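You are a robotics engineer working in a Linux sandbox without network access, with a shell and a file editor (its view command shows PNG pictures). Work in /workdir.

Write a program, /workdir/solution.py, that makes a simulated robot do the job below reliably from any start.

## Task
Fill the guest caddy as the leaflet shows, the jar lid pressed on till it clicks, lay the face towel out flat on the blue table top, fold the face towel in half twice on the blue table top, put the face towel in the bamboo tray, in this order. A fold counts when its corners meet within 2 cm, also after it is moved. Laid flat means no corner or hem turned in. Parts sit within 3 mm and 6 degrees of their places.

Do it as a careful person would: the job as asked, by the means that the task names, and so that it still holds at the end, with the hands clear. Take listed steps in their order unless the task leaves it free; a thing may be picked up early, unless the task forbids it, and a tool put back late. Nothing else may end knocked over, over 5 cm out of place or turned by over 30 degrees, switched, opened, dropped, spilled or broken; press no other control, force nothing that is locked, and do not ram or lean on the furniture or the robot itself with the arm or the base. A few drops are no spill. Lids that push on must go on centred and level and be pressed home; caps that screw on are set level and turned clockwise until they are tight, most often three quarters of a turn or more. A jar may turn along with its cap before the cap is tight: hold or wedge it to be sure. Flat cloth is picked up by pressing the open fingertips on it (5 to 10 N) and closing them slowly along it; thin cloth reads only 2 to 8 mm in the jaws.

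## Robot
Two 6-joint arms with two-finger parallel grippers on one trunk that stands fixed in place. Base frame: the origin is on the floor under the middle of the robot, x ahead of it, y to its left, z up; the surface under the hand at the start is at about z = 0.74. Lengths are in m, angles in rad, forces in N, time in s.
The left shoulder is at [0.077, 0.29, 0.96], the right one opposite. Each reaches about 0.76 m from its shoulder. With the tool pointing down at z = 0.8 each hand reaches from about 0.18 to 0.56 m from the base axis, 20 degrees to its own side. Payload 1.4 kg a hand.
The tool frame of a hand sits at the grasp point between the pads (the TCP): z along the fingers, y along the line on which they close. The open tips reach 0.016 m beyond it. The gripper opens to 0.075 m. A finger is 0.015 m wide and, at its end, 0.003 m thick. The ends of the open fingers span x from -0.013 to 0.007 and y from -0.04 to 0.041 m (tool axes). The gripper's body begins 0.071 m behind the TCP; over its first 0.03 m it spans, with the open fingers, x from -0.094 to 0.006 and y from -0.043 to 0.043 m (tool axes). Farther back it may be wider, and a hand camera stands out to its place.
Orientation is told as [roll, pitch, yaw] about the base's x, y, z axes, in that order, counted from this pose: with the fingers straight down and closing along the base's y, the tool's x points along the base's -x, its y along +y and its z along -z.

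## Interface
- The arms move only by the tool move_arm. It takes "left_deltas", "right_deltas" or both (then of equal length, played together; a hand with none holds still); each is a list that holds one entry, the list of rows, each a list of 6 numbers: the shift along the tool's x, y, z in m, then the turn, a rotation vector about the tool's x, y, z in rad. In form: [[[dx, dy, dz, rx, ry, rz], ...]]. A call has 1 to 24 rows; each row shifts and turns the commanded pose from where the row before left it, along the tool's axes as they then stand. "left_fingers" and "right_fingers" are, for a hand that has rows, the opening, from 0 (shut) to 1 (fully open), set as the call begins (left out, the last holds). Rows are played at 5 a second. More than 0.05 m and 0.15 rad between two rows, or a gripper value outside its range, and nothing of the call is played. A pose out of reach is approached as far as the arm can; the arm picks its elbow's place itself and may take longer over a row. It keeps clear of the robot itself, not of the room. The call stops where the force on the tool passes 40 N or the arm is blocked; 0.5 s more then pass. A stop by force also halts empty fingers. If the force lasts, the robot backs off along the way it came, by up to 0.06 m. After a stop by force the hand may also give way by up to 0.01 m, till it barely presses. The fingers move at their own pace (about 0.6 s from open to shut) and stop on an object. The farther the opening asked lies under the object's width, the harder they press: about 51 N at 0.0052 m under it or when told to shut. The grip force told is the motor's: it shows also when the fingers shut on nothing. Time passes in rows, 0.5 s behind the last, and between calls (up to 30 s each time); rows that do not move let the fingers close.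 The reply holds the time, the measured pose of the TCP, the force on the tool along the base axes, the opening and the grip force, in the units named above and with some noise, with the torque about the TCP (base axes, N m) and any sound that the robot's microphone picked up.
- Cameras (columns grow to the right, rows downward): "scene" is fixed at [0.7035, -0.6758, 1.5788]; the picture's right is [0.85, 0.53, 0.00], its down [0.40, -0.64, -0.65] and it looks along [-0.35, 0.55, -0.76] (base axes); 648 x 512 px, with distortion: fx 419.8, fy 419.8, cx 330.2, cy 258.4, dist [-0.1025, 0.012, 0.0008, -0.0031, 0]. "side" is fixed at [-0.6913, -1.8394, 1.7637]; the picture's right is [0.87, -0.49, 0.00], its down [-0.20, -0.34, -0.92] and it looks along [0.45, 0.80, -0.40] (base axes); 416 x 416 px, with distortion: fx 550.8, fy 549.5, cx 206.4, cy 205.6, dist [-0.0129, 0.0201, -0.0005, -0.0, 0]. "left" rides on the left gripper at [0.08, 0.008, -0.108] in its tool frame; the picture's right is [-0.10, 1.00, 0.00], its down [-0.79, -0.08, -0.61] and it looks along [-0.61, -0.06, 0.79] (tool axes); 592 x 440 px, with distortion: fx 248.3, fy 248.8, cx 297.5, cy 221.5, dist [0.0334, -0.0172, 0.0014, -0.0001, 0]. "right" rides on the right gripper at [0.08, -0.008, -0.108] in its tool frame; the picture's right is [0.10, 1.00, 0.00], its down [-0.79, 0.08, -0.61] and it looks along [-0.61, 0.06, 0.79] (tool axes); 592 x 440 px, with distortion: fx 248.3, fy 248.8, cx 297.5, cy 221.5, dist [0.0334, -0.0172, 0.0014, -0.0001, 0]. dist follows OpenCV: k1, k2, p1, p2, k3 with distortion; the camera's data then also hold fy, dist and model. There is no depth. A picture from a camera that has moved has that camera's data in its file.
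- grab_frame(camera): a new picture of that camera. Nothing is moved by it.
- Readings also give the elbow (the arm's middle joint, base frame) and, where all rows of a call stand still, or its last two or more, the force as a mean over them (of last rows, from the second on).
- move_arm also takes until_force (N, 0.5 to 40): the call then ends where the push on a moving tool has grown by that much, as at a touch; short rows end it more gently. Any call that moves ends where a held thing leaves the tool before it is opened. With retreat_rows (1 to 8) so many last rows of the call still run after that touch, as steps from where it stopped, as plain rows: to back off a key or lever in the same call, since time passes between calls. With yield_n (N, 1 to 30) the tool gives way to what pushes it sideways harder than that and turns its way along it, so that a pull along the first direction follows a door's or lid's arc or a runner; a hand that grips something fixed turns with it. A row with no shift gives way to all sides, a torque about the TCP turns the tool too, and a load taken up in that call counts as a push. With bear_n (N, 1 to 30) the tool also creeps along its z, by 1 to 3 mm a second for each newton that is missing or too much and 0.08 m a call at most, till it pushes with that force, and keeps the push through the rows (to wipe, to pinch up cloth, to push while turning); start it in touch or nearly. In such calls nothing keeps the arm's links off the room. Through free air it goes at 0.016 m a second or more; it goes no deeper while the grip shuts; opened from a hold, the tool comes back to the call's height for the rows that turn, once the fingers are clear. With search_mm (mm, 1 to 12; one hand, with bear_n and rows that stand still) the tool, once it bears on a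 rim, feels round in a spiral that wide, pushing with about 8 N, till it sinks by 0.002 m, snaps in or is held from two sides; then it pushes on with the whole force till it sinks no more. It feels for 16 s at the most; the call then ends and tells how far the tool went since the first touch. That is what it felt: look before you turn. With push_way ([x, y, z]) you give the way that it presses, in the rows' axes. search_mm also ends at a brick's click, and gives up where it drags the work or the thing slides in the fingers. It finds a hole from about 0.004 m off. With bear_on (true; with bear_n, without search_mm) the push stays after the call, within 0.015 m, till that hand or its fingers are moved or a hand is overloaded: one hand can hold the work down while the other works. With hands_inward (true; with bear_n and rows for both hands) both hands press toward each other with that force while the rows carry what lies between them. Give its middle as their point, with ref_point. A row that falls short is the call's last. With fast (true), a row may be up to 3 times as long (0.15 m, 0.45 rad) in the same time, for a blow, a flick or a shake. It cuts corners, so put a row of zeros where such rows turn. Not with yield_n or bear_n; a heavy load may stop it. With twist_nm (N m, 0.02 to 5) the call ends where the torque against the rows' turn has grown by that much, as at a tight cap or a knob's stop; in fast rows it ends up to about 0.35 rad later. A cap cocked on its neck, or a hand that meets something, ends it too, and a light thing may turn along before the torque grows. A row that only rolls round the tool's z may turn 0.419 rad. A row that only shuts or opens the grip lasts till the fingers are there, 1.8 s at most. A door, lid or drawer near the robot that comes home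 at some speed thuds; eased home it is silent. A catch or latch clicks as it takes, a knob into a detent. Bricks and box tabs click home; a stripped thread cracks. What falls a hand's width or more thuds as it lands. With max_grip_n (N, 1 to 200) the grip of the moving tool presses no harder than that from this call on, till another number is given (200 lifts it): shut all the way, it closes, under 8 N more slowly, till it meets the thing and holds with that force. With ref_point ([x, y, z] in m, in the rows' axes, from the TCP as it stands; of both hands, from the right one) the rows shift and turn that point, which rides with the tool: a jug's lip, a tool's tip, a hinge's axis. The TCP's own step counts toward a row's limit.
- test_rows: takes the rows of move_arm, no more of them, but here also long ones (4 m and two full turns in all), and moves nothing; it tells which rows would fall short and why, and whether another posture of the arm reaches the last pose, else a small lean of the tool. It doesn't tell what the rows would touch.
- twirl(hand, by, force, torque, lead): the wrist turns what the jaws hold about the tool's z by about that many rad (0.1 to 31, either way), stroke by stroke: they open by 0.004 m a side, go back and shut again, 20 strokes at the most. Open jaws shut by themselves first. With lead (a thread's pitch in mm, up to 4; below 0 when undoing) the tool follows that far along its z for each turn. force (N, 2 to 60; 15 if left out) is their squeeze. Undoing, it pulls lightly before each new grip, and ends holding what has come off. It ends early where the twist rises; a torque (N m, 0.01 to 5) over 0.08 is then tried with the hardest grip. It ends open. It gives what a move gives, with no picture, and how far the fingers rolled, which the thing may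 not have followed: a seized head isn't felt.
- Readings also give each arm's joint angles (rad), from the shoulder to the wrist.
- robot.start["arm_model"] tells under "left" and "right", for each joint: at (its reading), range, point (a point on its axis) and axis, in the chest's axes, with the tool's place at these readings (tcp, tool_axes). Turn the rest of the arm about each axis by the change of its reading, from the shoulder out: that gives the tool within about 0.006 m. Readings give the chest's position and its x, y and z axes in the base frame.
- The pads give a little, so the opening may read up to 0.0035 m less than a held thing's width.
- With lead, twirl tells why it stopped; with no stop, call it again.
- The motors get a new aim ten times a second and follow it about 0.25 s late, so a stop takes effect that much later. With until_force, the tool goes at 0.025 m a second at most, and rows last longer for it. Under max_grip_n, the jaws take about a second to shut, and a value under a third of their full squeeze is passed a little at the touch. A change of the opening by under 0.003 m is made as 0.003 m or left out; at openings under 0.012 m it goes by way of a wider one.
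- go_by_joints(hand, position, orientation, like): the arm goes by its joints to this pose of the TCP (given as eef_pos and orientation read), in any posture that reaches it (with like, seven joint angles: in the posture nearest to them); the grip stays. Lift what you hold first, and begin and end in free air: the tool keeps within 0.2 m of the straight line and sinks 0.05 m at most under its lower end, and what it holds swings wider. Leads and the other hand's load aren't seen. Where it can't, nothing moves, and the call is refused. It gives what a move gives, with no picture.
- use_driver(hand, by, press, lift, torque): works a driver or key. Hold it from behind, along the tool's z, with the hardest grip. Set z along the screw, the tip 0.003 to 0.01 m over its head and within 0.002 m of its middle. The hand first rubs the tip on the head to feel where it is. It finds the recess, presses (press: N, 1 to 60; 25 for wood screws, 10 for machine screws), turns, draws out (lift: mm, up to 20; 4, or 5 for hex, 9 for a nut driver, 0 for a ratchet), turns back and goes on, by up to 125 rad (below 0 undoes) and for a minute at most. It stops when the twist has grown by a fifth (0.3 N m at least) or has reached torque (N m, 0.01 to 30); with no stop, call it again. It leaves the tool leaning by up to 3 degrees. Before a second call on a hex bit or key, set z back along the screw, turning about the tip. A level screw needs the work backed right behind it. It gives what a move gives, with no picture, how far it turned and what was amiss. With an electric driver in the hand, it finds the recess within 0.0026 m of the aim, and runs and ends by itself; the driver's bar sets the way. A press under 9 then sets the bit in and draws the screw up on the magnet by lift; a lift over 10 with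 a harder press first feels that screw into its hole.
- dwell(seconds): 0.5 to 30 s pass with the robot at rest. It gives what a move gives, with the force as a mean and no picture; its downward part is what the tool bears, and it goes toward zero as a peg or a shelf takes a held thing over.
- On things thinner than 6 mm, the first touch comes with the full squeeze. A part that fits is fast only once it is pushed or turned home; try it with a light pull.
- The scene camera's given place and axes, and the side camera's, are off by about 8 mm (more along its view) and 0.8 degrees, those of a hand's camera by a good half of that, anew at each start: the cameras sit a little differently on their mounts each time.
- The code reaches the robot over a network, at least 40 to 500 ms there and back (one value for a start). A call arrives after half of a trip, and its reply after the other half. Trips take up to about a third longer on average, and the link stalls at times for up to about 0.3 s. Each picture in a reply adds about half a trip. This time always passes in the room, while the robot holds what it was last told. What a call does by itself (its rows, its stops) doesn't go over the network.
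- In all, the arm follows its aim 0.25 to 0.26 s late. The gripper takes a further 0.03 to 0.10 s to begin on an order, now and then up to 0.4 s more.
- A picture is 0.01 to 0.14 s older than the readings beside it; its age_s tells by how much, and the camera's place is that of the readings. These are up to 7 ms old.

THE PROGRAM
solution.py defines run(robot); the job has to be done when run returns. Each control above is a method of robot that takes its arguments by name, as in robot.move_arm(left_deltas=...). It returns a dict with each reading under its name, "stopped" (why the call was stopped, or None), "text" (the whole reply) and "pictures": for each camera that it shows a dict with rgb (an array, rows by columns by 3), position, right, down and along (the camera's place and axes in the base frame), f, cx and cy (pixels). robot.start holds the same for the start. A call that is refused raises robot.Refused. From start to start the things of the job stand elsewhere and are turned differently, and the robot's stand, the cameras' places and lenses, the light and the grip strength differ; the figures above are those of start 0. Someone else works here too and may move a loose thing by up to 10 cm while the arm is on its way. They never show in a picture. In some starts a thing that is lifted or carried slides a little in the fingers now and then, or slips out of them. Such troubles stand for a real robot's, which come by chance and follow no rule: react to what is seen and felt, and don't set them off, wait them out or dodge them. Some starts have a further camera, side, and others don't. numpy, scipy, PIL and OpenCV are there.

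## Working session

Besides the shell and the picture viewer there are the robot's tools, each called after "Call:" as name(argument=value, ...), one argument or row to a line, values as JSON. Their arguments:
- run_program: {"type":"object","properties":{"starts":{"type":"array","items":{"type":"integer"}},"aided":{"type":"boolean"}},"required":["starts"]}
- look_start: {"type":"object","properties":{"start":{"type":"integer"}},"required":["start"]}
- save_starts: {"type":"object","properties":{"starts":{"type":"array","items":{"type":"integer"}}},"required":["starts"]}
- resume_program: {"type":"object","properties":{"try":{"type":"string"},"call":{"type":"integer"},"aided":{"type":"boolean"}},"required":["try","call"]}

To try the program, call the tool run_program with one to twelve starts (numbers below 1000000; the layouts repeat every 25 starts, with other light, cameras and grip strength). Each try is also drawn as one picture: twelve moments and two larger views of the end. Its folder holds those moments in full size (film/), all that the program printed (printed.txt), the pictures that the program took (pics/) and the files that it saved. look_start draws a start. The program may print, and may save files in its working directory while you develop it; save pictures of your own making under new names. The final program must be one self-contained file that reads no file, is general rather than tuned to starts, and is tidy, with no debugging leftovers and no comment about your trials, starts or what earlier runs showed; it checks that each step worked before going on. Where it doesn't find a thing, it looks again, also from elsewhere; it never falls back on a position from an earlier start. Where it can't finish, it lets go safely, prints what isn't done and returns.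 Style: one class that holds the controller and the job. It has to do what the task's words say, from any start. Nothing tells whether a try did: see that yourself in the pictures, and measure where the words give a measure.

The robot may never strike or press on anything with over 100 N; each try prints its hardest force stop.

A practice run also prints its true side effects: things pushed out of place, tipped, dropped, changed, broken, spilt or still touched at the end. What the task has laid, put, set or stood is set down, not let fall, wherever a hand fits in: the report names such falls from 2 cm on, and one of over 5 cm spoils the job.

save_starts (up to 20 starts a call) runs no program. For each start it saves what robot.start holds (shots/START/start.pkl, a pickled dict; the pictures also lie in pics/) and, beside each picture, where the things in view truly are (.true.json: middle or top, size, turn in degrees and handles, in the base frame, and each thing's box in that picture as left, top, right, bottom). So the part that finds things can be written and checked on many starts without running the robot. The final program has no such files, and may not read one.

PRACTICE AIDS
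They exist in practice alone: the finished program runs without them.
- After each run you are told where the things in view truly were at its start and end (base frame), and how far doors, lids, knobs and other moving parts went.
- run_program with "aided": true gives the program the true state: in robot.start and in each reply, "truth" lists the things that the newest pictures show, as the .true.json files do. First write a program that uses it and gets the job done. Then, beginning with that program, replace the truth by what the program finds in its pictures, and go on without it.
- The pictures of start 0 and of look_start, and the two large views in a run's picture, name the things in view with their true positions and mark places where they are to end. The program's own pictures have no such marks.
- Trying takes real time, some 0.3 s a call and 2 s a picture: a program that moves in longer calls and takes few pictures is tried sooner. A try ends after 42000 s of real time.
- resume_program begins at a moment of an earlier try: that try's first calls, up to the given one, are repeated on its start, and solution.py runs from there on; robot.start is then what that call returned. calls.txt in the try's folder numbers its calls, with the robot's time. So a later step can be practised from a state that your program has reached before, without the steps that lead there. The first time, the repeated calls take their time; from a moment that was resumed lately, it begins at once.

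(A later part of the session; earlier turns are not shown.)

```bash
cd /workdir/dev; cat t_flat.py; cat lib.py; ls
```

```text
# flat states that were accepted: true corners against the planned square and the table's edge
from lib import *
import re,ast
TX={0:.58,1:.63,2:.63,3:.53,4:.58,5:.68,6:.58,7:.58,8:.58,9:.58,10:.58,11:.63,12:.58,13:.63,14:.63,15:.53,16:.53,17:.53,18:.53,19:.68,20:.53,21:.63,22:.68,23:.53,24:.68}
for d in sorted(sum((glob.glob('/workdir/runs/%s_start*'%r) for r in sys.argv[1:]),[])):
    r=d.split('/')[-1]; S=states(r); D=pickle.load(open(d+'/log.pkl','rb')); s=int(r.split('start')[1]); front=TX[s%25]-.375; sq=None
    for l in open(d+'/log.txt'):
        m=re.match(r'\[(\d+) \d+\] (\S+) (\[\[.*?\]\]) open (\S+)',l)
        if m: c=np.array(ast.literal_eval(m[3]),float); n=int(m[1])
        if 'STEP f1' in l:
            J=job_at(D,S,max(k for k in S if k<n)); sq=J.towel_place()*1000
            k=np.argsort(np.arctan2(*(c-c.mean(0))[:,1::-1].T)); o=np.roll(k,-np.argmin(c[k,:2]@[1,-1])); c=c[o]
            print(r[1:].replace('start',''),n,'front %d seen %d'%(front*1000,(J.table_front or 0)*1000),'plan x %d %d yaw %.1f'%(sq[0,0],sq[1,0],heading(sq[3]-sq[0])),'off',' '.join('%3d,%3d'%tuple(v) for v in c[:,:2]-sq),'z',(c[:,2]-743).astype(int),'tray gap %d'%(min(c[:,1])-1000*(J.things['tray'].p[1]+SHAPES['tray'].size[1])))
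import glob,sys,pickle,json,os,time
sys.path.insert(0,'/workdir/dev')
open('/tmp/all.py','w').write(''.join(open(_f).read() for _f in sorted(glob.glob('/workdir/src/*.py'))))
exec(compile(open('/tmp/all.py').read(),'/tmp/all.py','exec'))
from cam import load, truth
from montage import montage
np.set_printoptions(precision=2,suppress=True,linewidth=200)
NAMES={'soap dish':'dish','guest soap':'soap','balm jar':'jar','jar lid':'lid','lotion bottle':'bottle','tooth mug':'mug','guest caddy':'caddy','bamboo tray':'tray','leaflet':'leaflet'}
def rpy(o): return Rotation.from_euler('xyz',o).as_matrix()@DOWN
def bgr(v): return np.ascontiguousarray(np.clip(v['rgb'] if isinstance(v,dict) else v.rgb,0,255).astype(np.uint8)[...,::-1])
def true_pose(t):
    return np.array([t['centre'][0],t['centre'][1],t['foot_top_z'][0]]),yawed(np.radians(t['yaw']+90))
def big(v,s=3): return cv2.resize(bgr(v),None,fx=s,fy=s,interpolation=cv2.INTER_CUBIC)
def dots(o,uv,s=3,col=(0,0,255),r=1):
    for a in np.reshape(uv,(-1,2)):
        if np.abs(a).max()<5000: cv2.circle(o,tuple(((a+0.5)*s-0.5).round().astype(int).tolist()),r,col,-1)

def log(*a): print(*a)
def run_log(r):
    D=pickle.load(open(glob.glob(f'/workdir/runs/{r}/log.pkl')[0],'rb'))
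    for n,kw,rr in D['calls']:
        for p in (rr.get('pictures') or {}).values(): p['rgb']=cv2.imdecode(p['rgb'],1)
    return D
class Fake:
    def __init__(s,start): s.start=start
    def grab_frame(s,camera): return s.r
    def dwell(s,seconds): return s.reading
def replay(r,upto=None):
    "yields (call number, job, view, reply) for each hand picture"
    D=run_log(r); rb=Fake(D['start']); J=GuestCaddyJob(rb)
    for i,(n,kw,rr) in enumerate(D['calls'][:upto]):
        if n=='grab_frame':
            if kw['camera'] in HANDS: rb.r=rr; yield i+1,J,J.look(kw['camera']),rr
        elif 'left_eef_pos' in rr: J.reading=rr
def top(views,c,half=0.25,z=0.744,s=1000):
    g=np.moveaxis(np.mgrid[c[0]+half:c[0]-half:-1/s,c[1]+half:c[1]-half:-1/s],0,-1)
    ims=[sample(v.rgb,project(v,np.dstack([g,np.full(g.shape[:2],z)]))) for v in views]
    o=np.ascontiguousarray(np.max(ims,0).astype(np.uint8)[...,::-1])
    return o,(lambda p:((np.array(c[:2])+half-np.array(p)[...,:2])*s)[...,::-1])
def towel_truth(rr): return next((t for t in rr.get('truth') or [] if t['name']=='face towel'),None)
def draw_cloth(views,cl,t=None,half=0.22):
    o,px=top(views,cl.middle,half)
    dots(o,px(cl.points[cl.seen][::4]),1,(0,255,0),0); dots(o,px(cl.points[~cl.seen][::4]),1,(0,0,255),1)
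    for c in cloth_corners(cl):
        cv2.line(o,tuple(px(c.xy).astype(int).tolist()),tuple(px(c.xy+.03*c.inward).astype(int).tolist()),(255,0,0),2); cv2.putText(o,'%.1f'%c.doubt,tuple((px(c.xy-.01*c.inward)+[-20,0]).astype(int).tolist()),0,.4,(120,0,0),1)
    H=hems(cl)[:2]
    for k,h in enumerate(H):
        a,b=[px(e.xy).astype(int) for e in h.ends]; cv2.line(o,tuple(a.tolist()),tuple(b.tolist()),(255,0,255),2-k); cv2.putText(o,'%.1f'%h.doubt,tuple(((a+b)//2).tolist()),0,.5,(0,0,0),2)
    if t:
        for i,c in enumerate(t['own_corners']): dots(o,px(c),1,(0,0,255),3); cv2.putText(o,str(i),tuple((px(c)+4).astype(int).tolist()),0,.5,(0,0,255),1)
    return o
def layout(s):
    T={}
    for k in (s%25+25,s%25):
        if k<40: T.update(truth(k))
    return T
class Replayer:
    "feeds a run's logged replies to the present code, whatever it asks; stops at the first call of another kind"
    Refused=RuntimeError
    def __init__(s,r): s.D=run_log(r); s.start=s.D['start']; s.i=0
def states(r):
    return pickle.load(open(f'/workdir/runs/{r}/states.pkl','rb'))
def job_at(D,S,k):
    "the job as it was just before grab_frame call k, with a robot that returns that picture"
    J=GuestCaddyJob.__new__(GuestCaddyJob); vars(J).update(pickle.loads(S[k])); J.robot=Fake(D['start']); J.robot.r=D['calls'][k-1][2]; J.robot.reading=J.reading
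    if 'arms' not in D: D['arms']=GuestCaddyJob(J.robot).arms
    J.arms=D['arms']; vars(J).setdefault('sag',dict.fromkeys(HANDS,np.zeros(6))); vars(J).setdefault('had_mishap',False); vars(J).setdefault('shifted',[]); vars(J).setdefault('lag',dict.fromkeys(HANDS,LAG)); return J
def restore(r,call,D=None):
    D=D or run_log(r); J=job_at(D,states(r),call)
    return J,D['calls'][call-1][1]['camera'],J.robot.r
def overlay(J,v,s=2,crop=(0,300)):
    o=big(v,s)
    for n,t in J.things.items():
        if n in J.held: g=J.held[n]; t=Record(p=v.tcp+v.tool@g.p,axes=v.tool@g.axes)
        if overlap(v,n,v.dark.astype(np.float32),v.dark*0,t.p,t.axes)[1]<.05: continue
        pts=bright_edges(v,n,t.p,t.axes)[0] if len(SHAPES[n].edges) else outline(v,n,t.p,t.axes)[0]
        dots(o,project(v,pts),s,(0,0,255) if n in J.held else (255,0,0),1)
    return o[crop[0]*s:crop[1]*s]
base.py
build.sh
cam.py
colstat.py
drops.py
e1.py
e2.py
e3.py
ed.py
errm.py
f1p.py
f2.py
firsts.py
fits.pkl
folds.py
harness.py
hp.py
lays.py
ld.py
lg.sh
lib.py
mk_held.py
mk_tab.py
montage.py
pics.py
rs.py
see.sh
seq.sh
sights.py
sim.py
smoke.py
snaps.sh
spy.py
src_050
src_054
src_old_api
stack.py
t_a.py
t_arms.py
t_cl.py
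t_cl2.py
t_cor.py
t_dry.py
t_err.py
t_f1.py
t_f2.py
t_f3.py
t_fall.py
t_filt.py
t_fing.py
t_flat.py
t_flip.py
t_fric.py
t_full.py
t_h3.py
t_half.py
t_half2.py
t_half3.py
t_hang.py
t_heap.py
t_held.py
t_held2.py
t_held3.py
t_held4.py
t_hv.py
t_kp.py
t_lab.py
t_lag.py
t_lag2.py
t_lag3.py
t_lay.py
t_lay2.py
t_lays.py
t_leaf.py
t_looks.py
t_low.py
t_miss.py
t_near.py
t_ov.py
t_own.py
t_pe.py
t_pin.py
t_plan.py
t_plan2.py
t_plan3.py
t_press.py
t_put.py
t_raw.py
t_res.py
t_ridge.py
t_right.py
t_room.py
t_sc.py
t_scoop.py
t_seat.py
t_self.py
t_self2.py
t_self3.py
t_sh2.py
t_sh3.py
t_shape.py
t_side.py
t_slip.py
t_stack.py
t_steps.py
t_tm.py
t_top.py
t_tp.py
t_tr.py
t_tr2.py
t_trial.py
t_trial2.py
t_ts.py
t_tw.py
t_two.py
tt.py
v0.py
x1.py
x10.py
x11.py
x12.py
x13.py
x14.py
x2.py
x20.py
x21.py
x22.py
x23.py
x3.py
x4.py
x5.py
x6.py
x7.py
x8.py
x9.py
xc.py
xr.py
xt.py
xw.py
```

```bash
cd /workdir/dev; cat > t_flat2.py <<'E'
# nearly flat towels: outline against the truth
from lib import *
import re,ast
TX={0:.58,1:.63,2:.63,3:.53,4:.58,5:.68,6:.58,7:.58,8:.58,9:.58,10:.58,11:.63,12:.58,13:.63,14:.63,15:.53,16:.53,17:.53,18:.53,19:.68,20:.53,21:.63,22:.68,23:.53,24:.68}
rows=[]
for d in sorted(sum((glob.glob('/workdir/runs/%s_start*'%r) for r in sys.argv[1:]),[])):
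    r=d.split('/')[-1]; L=open(d+'/log.txt').read().split('\n'); D=None; a=0
    for i,l in enumerate(L):
        m=re.match(r'\[(\d+) \d+\] \S+\.end ',l)
        if m: a=int(m[1])
        m=re.match(r'\[(\d+) \d+\] look (\[\[.*?\]\]) open (\S+)',l)
        if not m or not a or float(m[3])<.9: continue
        D=D or run_log(r); S=states(r); b=int(m[1]); views=[]
        for k in sorted(S):
            if a<k<=b:
                J=job_at(D,S,k); n=k
                while n+1<=b and n+1 not in S and D['calls'][n][1].get('camera')==D['calls'][k-1][1].get('camera'): n+=1
                h=D['calls'][k-1][1]['camera']; J.robot.r=min((D['calls'][j-1][2] for j in range(k,n+1)),key=lambda rr:glare(make_view(rr['pictures'][h]))); views.append(J.look(h))
        a=0
        if not views: continue
        t=np.array(ast.literal_eval(m[2]))/1e3; cl=cloth_outline(views); q=cl and quadrangle(cl)
        if not q: continue
        k=np.argsort(np.arctan2(*(t-t.mean(0))[:,1::-1].T)); t=t[np.roll(k,-np.argmin(t[k,:2]@[1,-1]))]
        I=lambda v:' '.join('%3d'%x for x in np.round(np.array(v)*1e3))
        s=int(r.split('start')[1]); tr=J.things['tray']
        rows.append('%.2f %s@%d true %s z %s | sides %s miss %s fit %2d area %.3f old %s | front %3d (%3d) tray %3d'%(float(m[3]),r[1:].replace('start',''),b,I(norm(np.roll(t,-1,0)-t)),I(t[:,2]-.743),I(q.sides),I(q.missing),q.misfit*1e3,cl.area/TOWEL**2,'Y' if 'neat [0' in L[i+1] else '-',1e3*(cl.points[:,0].min()-(J.table_front or 0)),1e3*(t[:,0].min()-TX[s%25]+.375),1e3*(np.abs((cl.points-tr.p[:2])@tr.axes[:2,:2]).max(1).min()-.105)))
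print('\n'.join(sorted(rows)))
E
time python t_flat2.py 052 053 054
```

```text
0.90 52_122@217 true 294 254 295 253 z   0   2   0   0 | sides 290 265 287 259 miss   7   6  10   6 fit  8 area 0.861 old - | front  46 ( 48) tray  69
0.90 53_145@301 true 264 281 296 168 z   9   0   3   0 | sides 303 312 291 214 miss   4  26   7   5 fit 16 area 0.869 old - | front 111 (140) tray  29
0.92 53_126@83 true 285 294 297 246 z   6   4   0   0 | sides 271 298 288 255 miss   3   4  13   5 fit 17 area 0.883 old - | front  20 ( 18) tray  85
0.92 53_143@304 true 287 221 297 283 z   0  22   0   0 | sides 300 247 290 288 miss   9   7   5   6 fit  9 area 0.902 old - | front 117 (112) tray  18
0.93 53_132@511 true 287 276 293 258 z   7   5   0   0 | sides 290 283 290 260 miss   2   6   6   8 fit  7 area 0.900 old - | front  86 ( 89) tray  72
0.94 52_111@316 true 294 279 297 249 z   8   4   0   0 | sides 291 284 286 256 miss   7   4   7   5 fit  8 area 0.893 old - | front  33 ( 36) tray  60
0.94 52_111@366 true 295 278 296 249 z   3   0   0   0 | sides 293 284 288 258 miss   6   7   8   6 fit  7 area 0.899 old - | front  54 ( 55) tray  82
0.94 52_111@413 true 295 277 296 253 z   5   0   0   0 | sides 295 283 290 259 miss   5   6   8   6 fit  5 area 0.906 old - | front  58 ( 59) tray  78
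0.94 53_132@556 true 290 272 295 259 z   3   7   0   0 | sides 295 280 293 261 miss   5   8   5   8 fit  8 area 0.906 old - | front  78 ( 77) tray  61
0.94 53_142@610 true 294 278 293 251 z   0  10   4   0 | sides 298 286 285 257 miss   3   2   8   6 fit  5 area 0.906 old - | front  55 ( 56) tray  -2
0.94 53_144@251 true 277 252 298 288 z   3 -63   0   0 | sides 283 266 302 296 miss  10  23   2  10 fit 18 area 0.934 old - | front -30 (-18) tray  14
0.94 54_151@47 true 247 222 237 287 z   0   0   0   0 | sides 289 277 290 290 miss   2  17  33   7 fit 27 area 0.933 old - | front  42 ( 45) tray  38
0.94 54_226@350 true 268 286 296 286 z   0  11   0   9 | sides 270 273 294 289 miss   3   2   7   3 fit 14 area 0.909 old - | front  13 ( 10) tray  54
0.95 53_142@662 true 280 268 297 291 z   1   5   0   1 | sides 284 267 294 288 miss   2   3   5   9 fit  5 area 0.919 old - | front 110 (110) tray  29
0.95 54_201@55 true 277 268 274 294 z   0  11   0   0 | sides 275 283 292 287 miss   4   1  22   4 fit 15 area 0.925 old - | front  27 ( 26) tray  55
0.95 54_215@102 true 295 247 294 290 z   3   2   0   0 | sides 297 254 282 293 miss   8   3   6   9 fit  6 area 0.903 old - | front 142 (137) tray  24
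0.96 52_101@202 true 273 264 276 298 z  10  15   0   0 | sides 278 275 295 299 miss   6   4  23   7 fit 16 area 0.940 old - | front  29 ( 26) tray  40
0.96 53_131@105 true 273 286 298 291 z  10  15   0   0 | sides 279 283 292 281 miss   3   1   7   5 fit 12 area 0.927 old - | front  26 ( 25) tray  31
0.96 53_142@691 true 282 266 297 292 z   4   0   0   1 | sides 282 272 293 291 miss   4   1   7   6 fit  5 area 0.926 old - | front 111 (112) tray  29
0.96 53_143@229 true 249 252 293 292 z   2   0   0   0 | sides 289 276 295 288 miss   5  23  15   3 fit 20 area 0.934 old - | front 136 (135) tray   4
0.96 53_145@450 true 280 275 299 294 z   7   0   0   0 | sides 272 276 295 297 miss   3   1   6   6 fit  8 area 0.932 old - | front  79 ( 81) tray  30
0.96 54_151@75 true 269 230 260 291 z   0   0   0   0 | sides 282 279 284 287 miss   1  12  30   5 fit 22 area 0.914 old - | front  21 ( 21) tray  49
0.97 53_140@48 true 287 260 277 294 z  10  18   0   0 | sides 284 284 288 296 miss   1   5  17   9 fit 12 area 0.948 old - | front 122 (122) tray  31
0.97 54_115@49 true 282 278 296 292 z  15  20   0   0 | sides 277 285 292 295 miss   1   2   8   8 fit  7 area 0.944 old - | front 121 (123) tray  36
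0.97 54_165@282 true 281 293 299 290 z  12   2   0   3 | sides 277 294 291 289 miss   3   1   5   5 fit  6 area 0.952 old - | front  92 ( 92) tray  18
0.98 52_100@210 true 296 271 292 286 z   0   3   0   0 | sides 293 278 290 289 miss   6   4   6   7 fit  5 area 0.946 old - | front  56 ( 57) tray  74
0.98 52_100@257 true 295 284 290 287 z   0   1   0   0 | sides 294 288 291 281 miss   1   4   7   7 fit  5 area 0.955 old - | front  48 ( 43) tray  74
0.98 52_100@299 true 296 276 293 279 z   0   3   0   0 | sides 296 284 291 281 miss   5   4   6   7 fit  7 area 0.950 old Y | front  49 ( 47) tray  66
0.98 52_102@403 true 288 283 296 290 z   3   0   3   0 | sides 289 277 290 287 miss   4   1   5   6 fit  4 area 0.935 old - | front  20 ( 17) tray  53
0.98 52_102@452 true 289 274 296 292 z   0   1   3   0 | sides 290 273 288 290 miss   6   3   3   7 fit  6 area 0.932 old - | front  38 ( 34) tray  63
0.98 52_122@194 true 280 290 297 289 z   0   6   0   0 | sides 284 290 289 280 miss   0   8   8   1 fit  6 area 0.937 old Y | front  35 ( 33) tray  67
0.98 53_132@464 true 269 293 296 287 z   8   9   0   0 | sides 274 291 294 282 miss   4   6   7   6 fit  6 area 0.933 old - | front  33 ( 34) tray  61
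0.98 53_142@717 true 282 283 295 293 z   3   0   0   1 | sides 282 286 291 287 miss   4   0   7   2 fit  4 area 0.942 old Y | front 105 (107) tray  26
0.98 53_144@631 true 294 286 297 275 z   3   0   0   0 | sides 290 283 288 278 miss   4   2   7   6 fit  5 area 0.928 old Y | front   9 (  0) tray  61
0.98 53_145@187 true 284 284 294 292 z   5   1   0   0 | sides 283 288 290 287 miss   1   3   8   5 fit  7 area 0.945 old Y | front 119 (123) tray  37
0.98 53_145@479 true 284 291 299 288 z   4   0   0   0 | sides 288 283 290 279 miss   2   0   5   3 fit  6 area 0.934 old - | front 130 (130) tray  51
0.98 54_176@76 true 280 280 296 295 z   4 -16  11   0 | sides 281 286 292 290 miss   8   2   4   8 fit  6 area 0.944 old Y | front -32 (-31) tray  32
0.98 54_181@205 true 277 281 295 295 z   0  17   0   2 | sides 289 273 294 293 miss   2   5   5   6 fit 11 area 0.947 old - | front  44 ( 41) tray  20
0.98 54_181@234 true 279 285 293 291 z   7  12  18   2 | sides 285 293 298 288 miss   2   4   6   3 fit  4 area 0.971 old Y | front  22 ( 23) tray  -1
0.98 54_206@329 true 285 287 297 293 z  10   2   0   2 | sides 287 290 290 299 miss   2   4   6   5 fit  4 area 0.974 old Y | front   1 ( -1) tray  20
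0.99 52_100@165 true 289 276 276 281 z   8   0   0   0 | sides 283 296 296 287 miss   1   8  20   5 fit 14 area 0.964 old - | front  44 ( 43) tray  63
0.99 52_100@189 true 289 292 296 296 z   0   4   0   0 | sides 286 291 294 292 miss   3   0   7   4 fit  4 area 0.969 old Y | front  51 ( 47) tray  80
0.99 52_100@235 true 290 291 298 291 z   0   3   0   0 | sides 287 292 296 280 miss   2   0   8   4 fit  6 area 0.957 old Y | front  41 ( 36) tray  80
0.99 52_102@381 true 280 295 298 290 z   3   0   3   0 | sides 284 290 291 288 miss   1   5   3   6 fit  5 area 0.955 old Y | front  20 ( 18) tray  59
0.99 52_108@206 true 288 262 257 294 z   9   9   0   0 | sides 289 299 284 293 miss   1   7  26   1 fit 18 area 0.967 old - | front  75 ( 74) tray  70
0.99 52_108@233 true 288 285 297 293 z   1  12   0   0 | sides 289 292 292 291 miss   2   7   6   3 fit  4 area 0.969 old Y | front  86 ( 85) tray  74
0.99 52_108@243 true 288 285 297 293 z   1  12   0   0 | sides 290 288 291 290 miss   4   5   8   4 fit  5 area 0.962 old Y | front  87 ( 85) tray  71
0.99 52_108@254 true 288 285 297 293 z   1  12   0   0 | sides 290 288 292 290 miss   5   4   8   5 fit  6 area 0.962 old Y | front  88 ( 85) tray  71
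0.99 52_108@265 true 288 285 297 293 z   1  12   0   0 | sides 290 288 292 290 miss   4   4   7   5 fit  5 area 0.961 old Y | front  87 ( 85) tray  70
0.99 52_108@276 true 288 285 297 293 z   1  12   0   0 | sides 290 288 292 290 miss   5   4   7   4 fit  5 area 0.962 old Y | front  87 ( 85) tray  71
0.99 52_108@287 true 288 285 297 293 z   1  12   0   0 | sides 290 288 292 290 miss   4   5   7   5 fit  6 area 0.961 old Y | front  88 ( 85) tray  72
0.99 52_108@298 true 288 285 297 293 z   1  12   0   0 | sides 289 289 292 290 miss   4   4   7   5 fit  5 area 0.961 old Y | front  88 ( 85) tray  71
0.99 52_108@309 true 288 285 297 293 z   1  12   0   0 | sides 290 288 292 290 miss   4   4   7   5 fit  5 area 0.964 old Y | front  87 ( 85) tray  71
0.99 52_108@320 true 288 285 297 293 z   1  12   0   0 | sides 289 289 292 290 miss   4   4   7   5 fit  5 area 0.963 old Y | front  88 ( 85) tray  71
0.99 52_108@331 true 288 285 297 293 z   1  12   0   0 | sides 290 288 292 290 miss   4   4   7   5 fit  5 area 0.962 old Y | front  88 ( 85) tray  70
0.99 52_122@243 true 286 285 297 291 z   0  10   0   0 | sides 283 290 287 284 miss   0   5   9   4 fit  6 area 0.939 old Y | front  39 ( 37) tray  76
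0.99 53_129@400 true 276 292 299 295 z   7   9   0   0 | sides 283 286 295 287 miss   7   2   6   5 fit  7 area 0.952 old Y | front  28 ( 26) tray  34
0.99 53_130@216 true 282 293 297 291 z   0   0   0   0 | sides 283 296 288 281 miss   4   3   7   4 fit  5 area 0.942 old - | front  26 ( 21) tray  71
0.99 53_130@386 true 280 289 297 292 z   0  -8   5   0 | sides 281 295 292 291 miss   6   2   5   8 fit  5 area 0.961 old Y | front -16 (-18) tray  37
0.99 53_131@296 true 288 295 298 294 z   3   0   0   0 | sides 284 288 294 288 miss   1   1   3   3 fit  5 area 0.957 old Y | front  32 ( 28) tray  38
0.99 53_133@184 true 287 260 282 297 z   3  10   0   0 | sides 294 296 291 291 miss   3   5  18   4 fit 14 area 0.981 old - | front  94 ( 93) tray  25
0.99 53_133@382 true 284 293 300 298 z   2   8   1   0 | sides 290 290 297 290 miss   4   3   3   5 fit  6 area 0.976 old Y | front  72 ( 66) tray  24
0.99 53_140@418 true 292 283 295 290 z  13   0   0   0 | sides 287 292 287 295 miss   0   6   3   7 fit  5 area 0.967 old Y | front 120 (122) tray  37
0.99 53_142@586 true 281 293 297 293 z   0  10   3   0 | sides 286 293 291 289 miss   1   6   6   4 fit  5 area 0.962 old Y | front  40 ( 40) tray   9
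0.99 53_142@637 true 285 295 297 290 z   9   0   0   1 | sides 278 294 293 283 miss   5   1   7   2 fit  5 area 0.950 old - | front  80 ( 80) tray  34
0.99 53_143@331 true 281 286 297 296 z   4  14   0   0 | sides 287 282 293 292 miss   1   0   5   7 fit  4 area 0.954 old Y | front 140 (133) tray  11
0.99 53_145@331 true 291 293 295 284 z   6   1   3   4 | sides 287 294 294 285 miss   2   3   5   4 fit  5 area 0.964 old Y | front 116 (120) tray  28
0.99 54_115@229 true 286 284 292 299 z   0   0  15   0 | sides 289 291 290 293 miss   6   0   2   4 fit  5 area 0.972 old Y | front  79 ( 80) tray   5
0.99 54_115@370 true 288 291 299 295 z   0   4   6   0 | sides 278 294 292 288 miss   1   1   1   5 fit  4 area 0.955 old - | front 131 (129) tray  37
0.99 54_151@130 true 284 293 299 295 z   3   3   0   0 | sides 286 287 296 286 miss   4   1   4   3 fit  9 area 0.959 old Y | front   2 (  2) tray  51
0.99 54_181@71 true 289 269 276 296 z   0   7   0   0 | sides 289 291 289 292 miss   3   1  17   4 fit 12 area 0.967 old - | front  29 ( 31) tray  27
0.99 54_190@357 true 285 296 296 292 z   4   0   1   6 | sides 284 295 293 285 miss   4   2   4   2 fit  5 area 0.962 old Y | front  51 ( 43) tray  33
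0.99 54_190@49 true 289 269 284 289 z   8   7   0   0 | sides 283 295 284 288 miss   2   7  14   6 fit 10 area 0.945 old Y | front 124 (122) tray  27
0.99 54_201@90 true 285 282 276 298 z   0 -12   0   0 | sides 287 292 290 288 miss   5   0  14   5 fit 11 area 0.958 old Y | front -27 (-28) tray  35
0.99 54_215@49 true 287 290 296 290 z   4   7   0   0 | sides 276 287 287 284 miss   3   3   6   6 fit  5 area 0.920 old - | front 125 (120) tray  33
0.99 54_226@379 true 283 295 288 294 z   6  -9   0   0 | sides 281 299 291 290 miss   2   2   9   5 fit  6 area 0.964 old Y | front -18 (-21) tray  51
0.99 54_226@80 true 288 288 295 293 z  10   9  11   0 | sides 281 291 288 291 miss   1   3   2   5 fit  4 area 0.953 old Y | front  -2 ( -5) tray  43
1.00 52_100@279 true 288 292 297 293 z   0   7   0   0 | sides 286 290 295 288 miss   3   1   9   4 fit  6 area 0.963 old Y | front  40 ( 36) tray  78
1.00 52_100@343 true 289 288 296 294 z   0   3   0   0 | sides 286 292 296 287 miss   4   3   7   4 fit  5 area 0.966 old Y | front  38 ( 35) tray  70
1.00 52_101@260 true 287 296 296 295 z   0   2   0   0 | sides 288 295 291 287 miss   3   4   6   4 fit  4 area 0.964 old Y | front  23 ( 26) tray  69
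1.00 52_102@429 true 285 295 297 296 z   0   1   4   0 | sides 293 289 290 293 miss   4   3   1   9 fit  7 area 0.972 old Y | front  38 ( 34) tray  66
1.00 52_107@171 true 281 295 298 290 z   0   0   0   0 | sides 290 295 293 286 miss   4   6   7   4 fit  5 area 0.969 old Y | front  56 ( 53) tray  52
1.00 52_107@181 true 281 295 298 290 z   0   0   0   0 | sides 289 297 292 287 miss   3   7   7   6 fit  5 area 0.971 old Y | front  54 ( 53) tray  51
1.00 52_107@192 true 281 295 298 290 z   0   0   0   0 | sides 301 294 280 288 miss   3   8   6   3 fit  5 area 0.970 old Y | front  59 ( 53) tray  53
1.00 52_107@203 true 281 295 298 290 z   0   0   0   0 | sides 283 293 288 285 miss   4   7   7   5 fit  5 area 0.944 old Y | front  60 ( 53) tray  52
1.00 52_107@214 true 281 295 298 290 z   0   0   0   0 | sides 282 293 287 284 miss   5   6   7   4 fit  5 area 0.940 old Y | front  59 ( 53) tray  52
1.00 52_107@225 true 281 295 298 290 z   0   0   0   0 | sides 283 293 288 285 miss   4   7   7   5 fit  5 area 0.944 old Y | front  60 ( 53) tray  52
1.00 52_107@236 true 281 295 298 290 z   0   0   0   0 | sides 283 293 288 285 miss   4   6   7   5 fit  5 area 0.944 old Y | front  60 ( 53) tray  52
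1.00 52_107@247 true 281 295 298 290 z   0   0   0   0 | sides 282 293 287 285 miss   4   7   7   5 fit  5 area 0.942 old Y | front  61 ( 53) tray  52
1.00 52_107@258 true 281 295 298 290 z   0   0   0   0 | sides 289 297 292 287 miss   3   7   7   6 fit  5 area 0.972 old Y | front  55 ( 53) tray  51
1.00 52_107@269 true 281 295 298 290 z   0   0   0   0 | sides 289 296 292 288 miss   3   6   7   6 fit  5 area 0.970 old Y | front  55 ( 53) tray  52
1.00 52_107@280 true 281 295 298 290 z   0   0   0   0 | sides 289 296 292 288 miss   3   6   7   6 fit  5 area 0.970 old Y | front  55 ( 53) tray  51
1.00 52_111@293 true 291 290 298 296 z   9   6   0   0 | sides 296 293 291 294 miss   1   4   5   3 fit  3 area 0.989 old Y | front  26 ( 24) tray  70
1.00 52_111@342 true 289 296 298 293 z   4   0   0   0 | sides 293 295 292 286 miss   2   1   5   5 fit  5 area 0.974 old Y | front  46 ( 41) tray  81
1.00 52_111@392 true 291 295 297 295 z   5   0   0   0 | sides 295 294 290 293 miss   5   1   5   4 fit  3 area 0.987 old Y | front  52 ( 47) tray  77
1.00 53_126@111 true 291 292 296 293 z   0  14   1   2 | sides 290 293 286 292 miss   2   4   3   2 fit  3 area 0.966 old Y | front  29 ( 29) tray  70
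1.00 53_126@234 true 293 288 296 292 z   0  17   0   2 | sides 288 289 290 294 miss   3   5   3   1 fit  3 area 0.967 old Y | front  35 ( 35) tray  64
1.00 53_126@375 true 292 291 296 295 z   4  11   0   0 | sides 290 292 293 287 miss   0   1   7   5 fit  5 area 0.970 old Y | front  33 ( 29) tray  52
1.00 53_128@284 true 287 293 276 272 z   0   6   1   0 | sides 293 293 273 288 miss   6   3   5   4 fit  5 area 0.942 old - | front 112 (109) tray  10
1.00 53_128@310 true 288 290 277 277 z   0   0   1   0 | sides 293 286 291 293 miss   3   4   4  17 fit 11 area 0.966 old - | front 113 (110) tray   3
1.00 53_128@335 true 286 295 297 294 z   3   0   0   0 | sides 292 292 288 289 miss   3   5   5   5 fit  4 area 0.968 old Y | front 111 (107) tray   2
1.00 53_128@345 true 286 295 297 294 z   3   0   0   0 | sides 292 291 287 286 miss   4   5   5   6 fit  5 area 0.957 old Y | front 112 (107) tray   2
1.00 53_128@355 true 286 295 297 294 z   3   0   0   0 | sides 291 291 287 286 miss   3   5   5   6 fit  5 area 0.957 old Y | front 112 (107) tray   2
1.00 53_128@365 true 286 295 297 294 z   3   0   0   0 | sides 292 291 287 286 miss   4   5   5   6 fit  5 area 0.956 old Y | front 111 (107) tray   1
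1.00 53_128@392 true 288 294 298 293 z   4   3   0   0 | sides 287 292 290 291 miss   3   1   6   5 fit  4 area 0.963 old Y | front 125 (123) tray   8
1.00 53_128@402 true 288 294 298 293 z   4   3   0   0 | sides 286 291 295 287 miss   4   0   6   7 fit  5 area 0.960 old Y | front 125 (123) tray   3
1.00 53_128@412 true 288 294 298 293 z   4   3   0   0 | sides 286 291 295 287 miss   4   0   6   6 fit  4 area 0.960 old Y | front 125 (123) tray   3
1.00 53_128@422 true 288 294 298 293 z   4   3   0   0 | sides 285 291 295 287 miss   4   0   6   6 fit  5 area 0.960 old Y | front 125 (123) tray   3
1.00 53_128@447 true 289 296 298 292 z   4   3   0   0 | sides 288 293 287 290 miss   2   1   5   5 fit  4 area 0.962 old Y | front 125 (122) tray  10
1.00 53_128@457 true 289 296 298 292 z   4   3   0   0 | sides 287 292 294 286 miss   3   0   6   7 fit  5 area 0.963 old Y | front 124 (122) tray   5
1.00 53_128@467 true 289 296 298 292 z   4   3   0   0 | sides 287 292 293 286 miss   3   1   6   7 fit  4 area 0.963 old Y | front 125 (122) tray   5
1.00 53_129@196 true 288 295 297 291 z   0   5   0   0 | sides 290 296 292 281 miss   1   1   7   4 fit  6 area 0.964 old Y | front  41 ( 38) tray  46
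1.00 53_130@243 true 291 295 297 294 z   0   0   0   0 | sides 290 296 285 289 miss   5   2   5   3 fit  4 area 0.966 old Y | front  50 ( 44) tray  76
1.00 53_131@141 true 294 291 297 296 z   0  13   0   0 | sides 293 292 293 294 miss   1   2   5   3 fit  3 area 0.985 old Y | front  21 ( 19) tray  32
1.00 53_132@231 true 287 297 299 290 z   7   0   0   1 | sides 296 299 295 288 miss   0   6   5   3 fit  3 area 0.995 old Y | front  58 ( 60) tray  53
1.00 53_132@488 true 287 294 296 293 z   7   7   0   0 | sides 294 295 293 294 miss   4   2   4   6 fit  4 area 0.991 old Y | front  76 ( 75) tray  62
1.00 53_132@534 true 288 291 295 291 z   2  10   0   0 | sides 295 295 291 293 miss   4   0   5   5 fit  5 area 0.987 old Y | front  58 ( 57) tray  52
1.00 53_133@209 true 290 287 297 300 z   2   5   0   0 | sides 294 292 296 293 miss   2   3   7   4 fit  4 area 0.990 old Y | front  77 ( 73) tray  28
1.00 53_133@570 true 291 293 299 297 z   2   9   0   0 | sides 293 294 293 295 miss   2   0   4   4 fit  5 area 0.991 old Y | front  67 ( 63) tray  30
1.00 53_140@189 true 293 298 298 289 z   0   0   0   0 | sides 290 290 290 290 miss   3   1   5   3 fit  4 area 0.967 old Y | front 126 (126) tray  33
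1.00 53_140@76 true 288 295 294 294 z   2   3   0   0 | sides 294 294 289 288 miss   2   5   6   5 fit  4 area 0.973 old Y | front 135 (133) tray  33
1.00 53_142@444 true 286 293 298 298 z   1   0   0   4 | sides 283 292 291 292 miss   2   1   6   2 fit  4 area 0.963 old Y | front  91 ( 90) tray  29
1.00 53_144@610 true 288 298 299 293 z   3   0   0   0 | sides 299 288 287 290 miss   4   7   4   3 fit  5 area 0.974 old Y | front   0 ( -5) tray  62
1.00 53_145@508 true 291 297 300 292 z   4   0   0   0 | sides 297 293 292 282 miss   2   3   3   2 fit  2 area 0.972 old Y | front 126 (126) tray  32
1.00 54_115@78 true 290 293 295 292 z   0   3   0   0 | sides 290 291 286 287 miss   2   2   8   5 fit  6 area 0.955 old Y | front 127 (126) tray  43
1.00 54_151@103 true 286 285 295 298 z   2 -18   8   4 | sides 288 286 291 294 miss   3   1   4   3 fit 10 area 0.964 old - | front -29 (-32) tray  16
1.00 54_151@233 true 292 293 296 287 z   0  13   0   0 | sides 290 294 291 291 miss   3   1   4   5 fit  3 area 0.976 old Y | front  28 ( 29) tray  67
1.00 54_156@163 true 293 295 296 294 z  10   0   0   0 | sides 294 293 292 294 miss   0   1   4   6 fit  4 area 0.986 old Y | front  21 ( 22) tray  31
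1.00 54_156@317 true 287 297 300 290 z   9   2   0   0 | sides 289 294 295 285 miss   2   3   5   4 fit  5 area 0.970 old Y | front  47 ( 45) tray  36
1.00 54_156@68 true 285 291 296 291 z   0   3   0   0 | sides 293 295 291 289 miss   7   5   6   5 fit  6 area 0.975 old Y | front  33 ( 31) tray  29
1.00 54_165@314 true 290 297 300 292 z   3   0   0   0 | sides 290 281 287 278 miss   1   2   5   2 fit  7 area 0.928 old - | front 136 (132) tray  35
1.00 54_176@205 true 291 282 293 294 z  11   7  15   0 | sides 288 291 293 289 miss   1   2   3   2 fit  4 area 0.968 old Y | front  29 ( 28) tray  73
1.00 54_181@350 true 292 291 295 297 z   0   7   0   0 | sides 293 292 293 290 miss   4   1   3   8 fit  5 area 0.978 old Y | front  51 ( 47) tray  33
1.00 54_181@98 true 287 288 294 295 z   0   9   0   0 | sides 292 290 291 290 miss   6   1   6   5 fit  4 area 0.969 old Y | front  47 ( 45) tray  38
1.00 54_190@220 true 291 292 298 288 z  10   0   0   0 | sides 288 294 291 284 miss   0   2   5   5 fit  4 area 0.961 old Y | front 140 (135) tray  37
1.00 54_201@250 true 286 293 296 291 z  10   7   0   0 | sides 287 289 290 287 miss   5   1   6   4 fit  4 area 0.955 old Y | front  30 ( 26) tray  75
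1.00 54_201@409 true 290 295 298 294 z   5   0   0   0 | sides 302 293 291 285 miss   5   2   4   4 fit  3 area 0.982 old Y | front  44 ( 39) tray  70
1.00 54_206@87 true 293 297 299 292 z   0   0   0   0 | sides 296 297 291 287 miss   1   2   5   3 fit  4 area 0.986 old Y | front  37 ( 33) tray  29
1.00 54_215@129 true 290 296 295 290 z   3   2   0   0 | sides 292 298 286 284 miss   1   5   6   4 fit  3 area 0.966 old Y | front 140 (135) tray  35
1.00 54_215@282 true 289 295 298 295 z   0   9   0   0 | sides 285 295 291 285 miss   1   1   5   3 fit  4 area 0.962 old Y | front 129 (126) tray  26
1.00 54_215@77 true 289 297 296 290 z   4   3   0   0 | sides 294 293 289 290 miss   3   5   5   2 fit  4 area 0.975 old Y | front 136 (136) tray  30
1.00 54_231@105 true 286 295 296 292 z   0   7   0  10 | sides 291 293 295 292 miss   4   4   4   0 fit  4 area 0.984 old Y | front  26 ( 25) tray  34
1.00 54_231@73 true 275 290 298 295 z   0   0   0   0 | sides 279 291 294 292 miss   4   3   8   5 fit  5 area 0.958 old - | front  45 ( 44) tray  41
real	0m40.972s
user	0m40.537s
sys	0m2.620s
```

```bash
cd /workdir/dev; cat > e1.py <<'E'
from lib import *
out=[]
for R in pickle.load(open('/tmp/half.pkl','rb')):
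    if R['kind']!='f1': continue
    q=quadrangle(R['cl']); t=R['t']
    if q is None: continue
    d=norm(t[:,None,:2]-t[:,:2]); w=np.sort(d,1)[:,1].max()*1e3
    if w>30: continue
    I=lambda v:' '.join('%3d'%x for x in np.round(np.array(v)*1e3))
    out.append('%2d %s sides %s miss %s fit %2d seen %.2f'%(w,R['r'],I(q.sides),I(q.missing),q.misfit*1e3,R['cl'].seen.mean()))
print('\n'.join(sorted(out)))
E
python e1.py; cd ..; grep -h "near " runs/054_start{115,190,215}/log.txt | head -40 | cut -c1-100;  grep -n "near \|STEP\|TROUBLE" runs/053_start128/log.txt | tail -22 | cut -c1-130
```

```text
 4 054_181 sides 299 148 295 150 miss   3   1   5   7 fit  4 seen 1.00
 5 053_129 sides 294 151 297 140 miss   1   3   6   4 fit  5 seen 1.00
 5 053_142 sides 299 147 295 145 miss   1   4   9   5 fit  6 seen 1.00
 6 054_201 sides 295 144 296 151 miss   2   1   7   6 fit  5 seen 1.00
 6 054_226 sides 295 143 300 149 miss   0   2   8   7 fit  7 seen 1.00
 7 052_100 sides 293 149 298 149 miss   2   2   7   6 fit  5 seen 1.00
 7 053_145 sides 291 149 295 144 miss   1   1  11   5 fit  8 seen 1.00
 7 054_201 sides 295 151 298 138 miss   4   4  10   6 fit  6 seen 1.00
 7 054_215 sides 293 150 298 143 miss   1   2   9   6 fit  6 seen 1.00
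 7 054_231 sides 300 141 296 149 miss   9   2   6   2 fit  8 seen 1.00
 8 053_140 sides 296 149 297 147 miss   0   3   5   8 fit  6 seen 1.00
 8 054_206 sides 296 147 300 144 miss   3   1  10   6 fit  7 seen 1.00
 9 053_130 sides 300 153 298 142 miss   4   5   9   5 fit  6 seen 1.00
 9 053_133 sides 299 150 302 146 miss   5   2   7   5 fit  5 seen 1.00
 9 053_133 sides 299 151 301 147 miss   2   4  10   7 fit  7 seen 1.00
 9 053_143 sides 303 146 296 145 miss   5   2   8   5 fit  6 seen 1.00
 9 054_115 sides 302 148 297 144 miss   3   1   1   5 fit  4 seen 1.00
 9 054_151 sides 306 145 290 149 miss   8   1   5   7 fit 10 seen 1.00
 9 054_176 sides 299 150 298 142 miss   3   1   8   6 fit  7 seen 1.00
 9 054_181 sides 301 147 297 149 miss   2  10  10   5 fit  8 seen 1.00
 9 054_201 sides 297 145 297 148 miss   3   2   7   6 fit  6 seen 1.00
10 052_122 sides 297 148 299 146 miss   5   3  10   7 fit  7 seen 1.00
10 054_176 sides 295 144 299 149 miss   6   0   9   7 fit  7 seen 1.00
10 054_226 sides 294 152 298 139 miss   4   2   9   8 fit  6 seen 1.00
11 054_156 sides 295 144 297 147 miss   3   2   7   4 fit  8 seen 1.00
12 053_129 sides 293 148 298 144 miss   2   4   9   6 fit  6 seen 1.00
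12 054_206 sides 297 142 300 145 miss   4   3  11   7 fit  9 seen 1.00
13 052_101 sides 296 147 299 147 miss   4   1   8   5 fit  6 seen 1.00
13 053_145 sides 299 144 301 147 miss   4   6   7  10 fit  6 seen 1.00
13 054_190 sides 298 148 296 144 miss   3   3   5   3 fit  5 seen 1.00
14 054_115 sides 301 143 302 148 miss   7   6  10   8 fit  6 seen 1.00
15 053_126 sides 301 144 300 149 miss   2   3  10   9 fit  7 seen 1.00
15 053_145 sides 298 147 295 144 miss   1   3   8   2 fit  6 seen 1.00
15 054_215 sides 300 146 300 148 miss   0   1  10   5 fit  7 seen 1.00
17 054_190 sides 301 151 301 143 miss   7   0   8   9 fit  8 seen 1.00
19 054_156 sides 300 138 300 147 miss   3   4  10   9 fit  7 seen 1.00
24 054_190 sides 299 149 303 145 miss   6   2  13  10 fit  9 seen 1.00
25 054_151 sides 301 149 302 145 miss   1   3   9   5 fit  7 seen 1.00
25 054_181 sides 302 146 305 149 miss   5   5   7  13 fit  9 seen 1.00
27 053_140 sides 304 141 300 142 miss   3   6  12   8 fit  8 seen 1.00
[21 35] look [[451, 113, 743], [476, -32, 743], [484, -84, 749], [282, 40, 748]] open 0.35 near [147
[23 41] near left [283, 37] [0, 0]
[24 41] near right [489, -76] [2, 6]
[32 51] lay.p1 [[452, 113, 743], [476, -32, 743], [463, -78, 768], [295, 27, 784]] open 0.34 near [1
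[39 70] lay.end [[568, 138, 743], [575, -158, 743], [298, -176, 763], [278, 105, 758]] open 0.97 nea
[49 91] look [[568, 138, 743], [575, -158, 743], [298, -176, 763], [278, 105, 758]] open 0.97 near [
[51 98] near left [277, 99] [-3, -9]
[52 98] near right [302, -183] [-1, -1]
[58 106] lay.p1 [[549, 137, 743], [563, -157, 743], [309, -167, 788], [291, 105, 755]] open 0.94 nea
[65 125] lay.end [[582, 119, 743], [575, -176, 743], [282, -169, 746], [290, 121, 743]] open 1.0 nea
[78 155] look [[582, 119, 743], [575, -176, 743], [282, -169, 746], [290, 121, 743]] open 1.0 near [
[81 160] near left [284, 121] [-9, 2]
[81 160] near left [587, 122] [3, 4]
[82 160] near right [278, -172] [-6, 1]
[82 160] near right [581, -174] [-1, -2]
[89 173] f1.p1 [[542, 129, 743], [555, -166, 743], [300, -170, 747], [315, 124, 743]] open 0.85 near
[98 191] f1.end [[435, 119, 749], [528, -161, 746], [523, -171, 743], [447, 111, 745]] open 0.52 nea
[102 200] look [[435, 119, 749], [528, -161, 746], [523, -171, 743], [447, 111, 745]] open 0.52 near
[106 203] near right [447, 125] [6, 10]
[121 217] near right [439, 125] [6, 6]
[137 233] near right [538, -159] [12, 2]
[151 255] look [[425, 115, 743], [529, -149, 747], [524, -164, 743], [472, 85, 764]] open 0.45 near 
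[154 265] near right [416, -208] [0, 0]
[159 276] tug.p1 [[428, 105, 743], [501, -172, 749], [521, -169, 743], [475, 79, 760]] open 0.44 nea
[165 294] down.end [[444, 82, 754], [415, -171, 743], [366, -42, 745], [490, 87, 758]] open 0.42 nea
[166 294] tug.end [[444, 82, 754], [415, -171, 743], [366, -42, 745], [490, 87, 758]] open 0.42 near
[175 311] look [[444, 82, 754], [415, -171, 743], [366, -42, 745], [490, 87, 758]] open 0.42 near [4
[177 318] near left [494, 82] [-5, -8]
[178 318] near right [415, -166] [0, 4]
[183 324] lay.p1 [[454, 85, 756], [404, -166, 758], [365, -42, 744], [479, 57, 772]] open 0.4 near [
[190 343] lay.end [[469, 46, 743], [312, -169, 773], [480, -47, 743], [292, 95, 744]] open 0.47 near
[203 374] look [[469, 46, 743], [312, -169, 773], [480, -47, 743], [292, 95, 744]] open 0.47 near [9
[205 380] near left [295, 93] [-1, -2]
[206 380] near right [505, 34] [-1, 3]
[212 388] lay.p1 [[471, 41, 743], [320, -168, 773], [488, -33, 743], [311, 97, 778]] open 0.44 near 
[219 414] lay.end [[236, -173, 743], [516, -220, 758], [583, 64, 743], [287, 108, 743]] open 0.99 ne
[229 440] look [[236, -173, 743], [516, -220, 758], [583, 64, 743], [287, 108, 743]] open 0.99 near 
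[232 445] near left [286, 115] [-8, -1]
[232 445] near left [586, 65] [-1, -2]
[233 445] near right [230, -174] [-4, -3]
213:[447 957] look [[335, 117, 747], [622, 64, 743], [566, -229, 743], [277, -166, 746]] open 1.0 near [289, 292, 296, 289] wide 4
215:[447 957] STEP f1 
218:[449 964] near left [328, 122] [-9, 1]
219:[449 964] TROUBLE f1 the towel is not where it was seen
220:[450 964] f1.end [[335, 117, 747], [622, 64, 743], [566, -229, 743], [277, -166, 746]] open 1.0 near [289, 292, 296, 289] wide
221:[450 964] STEP down 
222:[453 966] down.end [[335, 117, 747], [622, 64, 743], [566, -229, 743], [277, -166, 746]] open 1.0 near [289, 292, 296, 289] wi
223:[457 974] look [[335, 117, 747], [622, 64, 743], [566, -229, 743], [277, -166, 746]] open 1.0 near [289, 292, 296, 289] wide 4
225:[457 974] STEP f1 
228:[459 980] near left [328, 122] [-11, 3]
229:[459 980] TROUBLE f1 the towel is not where it was seen
230:[460 980] f1.end [[335, 117, 747], [622, 64, 743], [566, -229, 743], [277, -166, 746]] open 1.0 near [289, 292, 296, 289] wide
231:[460 980] STEP down 
232:[463 983] down.end [[335, 117, 747], [622, 64, 743], [566, -229, 743], [277, -166, 746]] open 1.0 near [289, 292, 296, 289] wi
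233:[467 991] look [[335, 117, 747], [622, 64, 743], [566, -229, 743], [277, -166, 746]] open 1.0 near [289, 292, 296, 289] wide 4
235:[467 991] STEP f1 
238:[469 997] near left [328, 122] [-10, 3]
239:[469 997] TROUBLE f1 the towel is not where it was seen
240:[470 997] f1.end [[335, 117, 747], [622, 64, 743], [566, -229, 743], [277, -166, 746]] open 1.0 near [289, 292, 296, 289] wide
241:[470 997] STEP down 
242:[473 1000] down.end [[335, 117, 747], [622, 64, 743], [566, -229, 743], [277, -166, 746]] open 1.0 near [289, 292, 296, 289] w
243:[474 1000] END [[335, 117, 747], [622, 64, 743], [566, -229, 743], [277, -166, 746]] open 1.0 near [289, 292, 296, 289] wide 4
```

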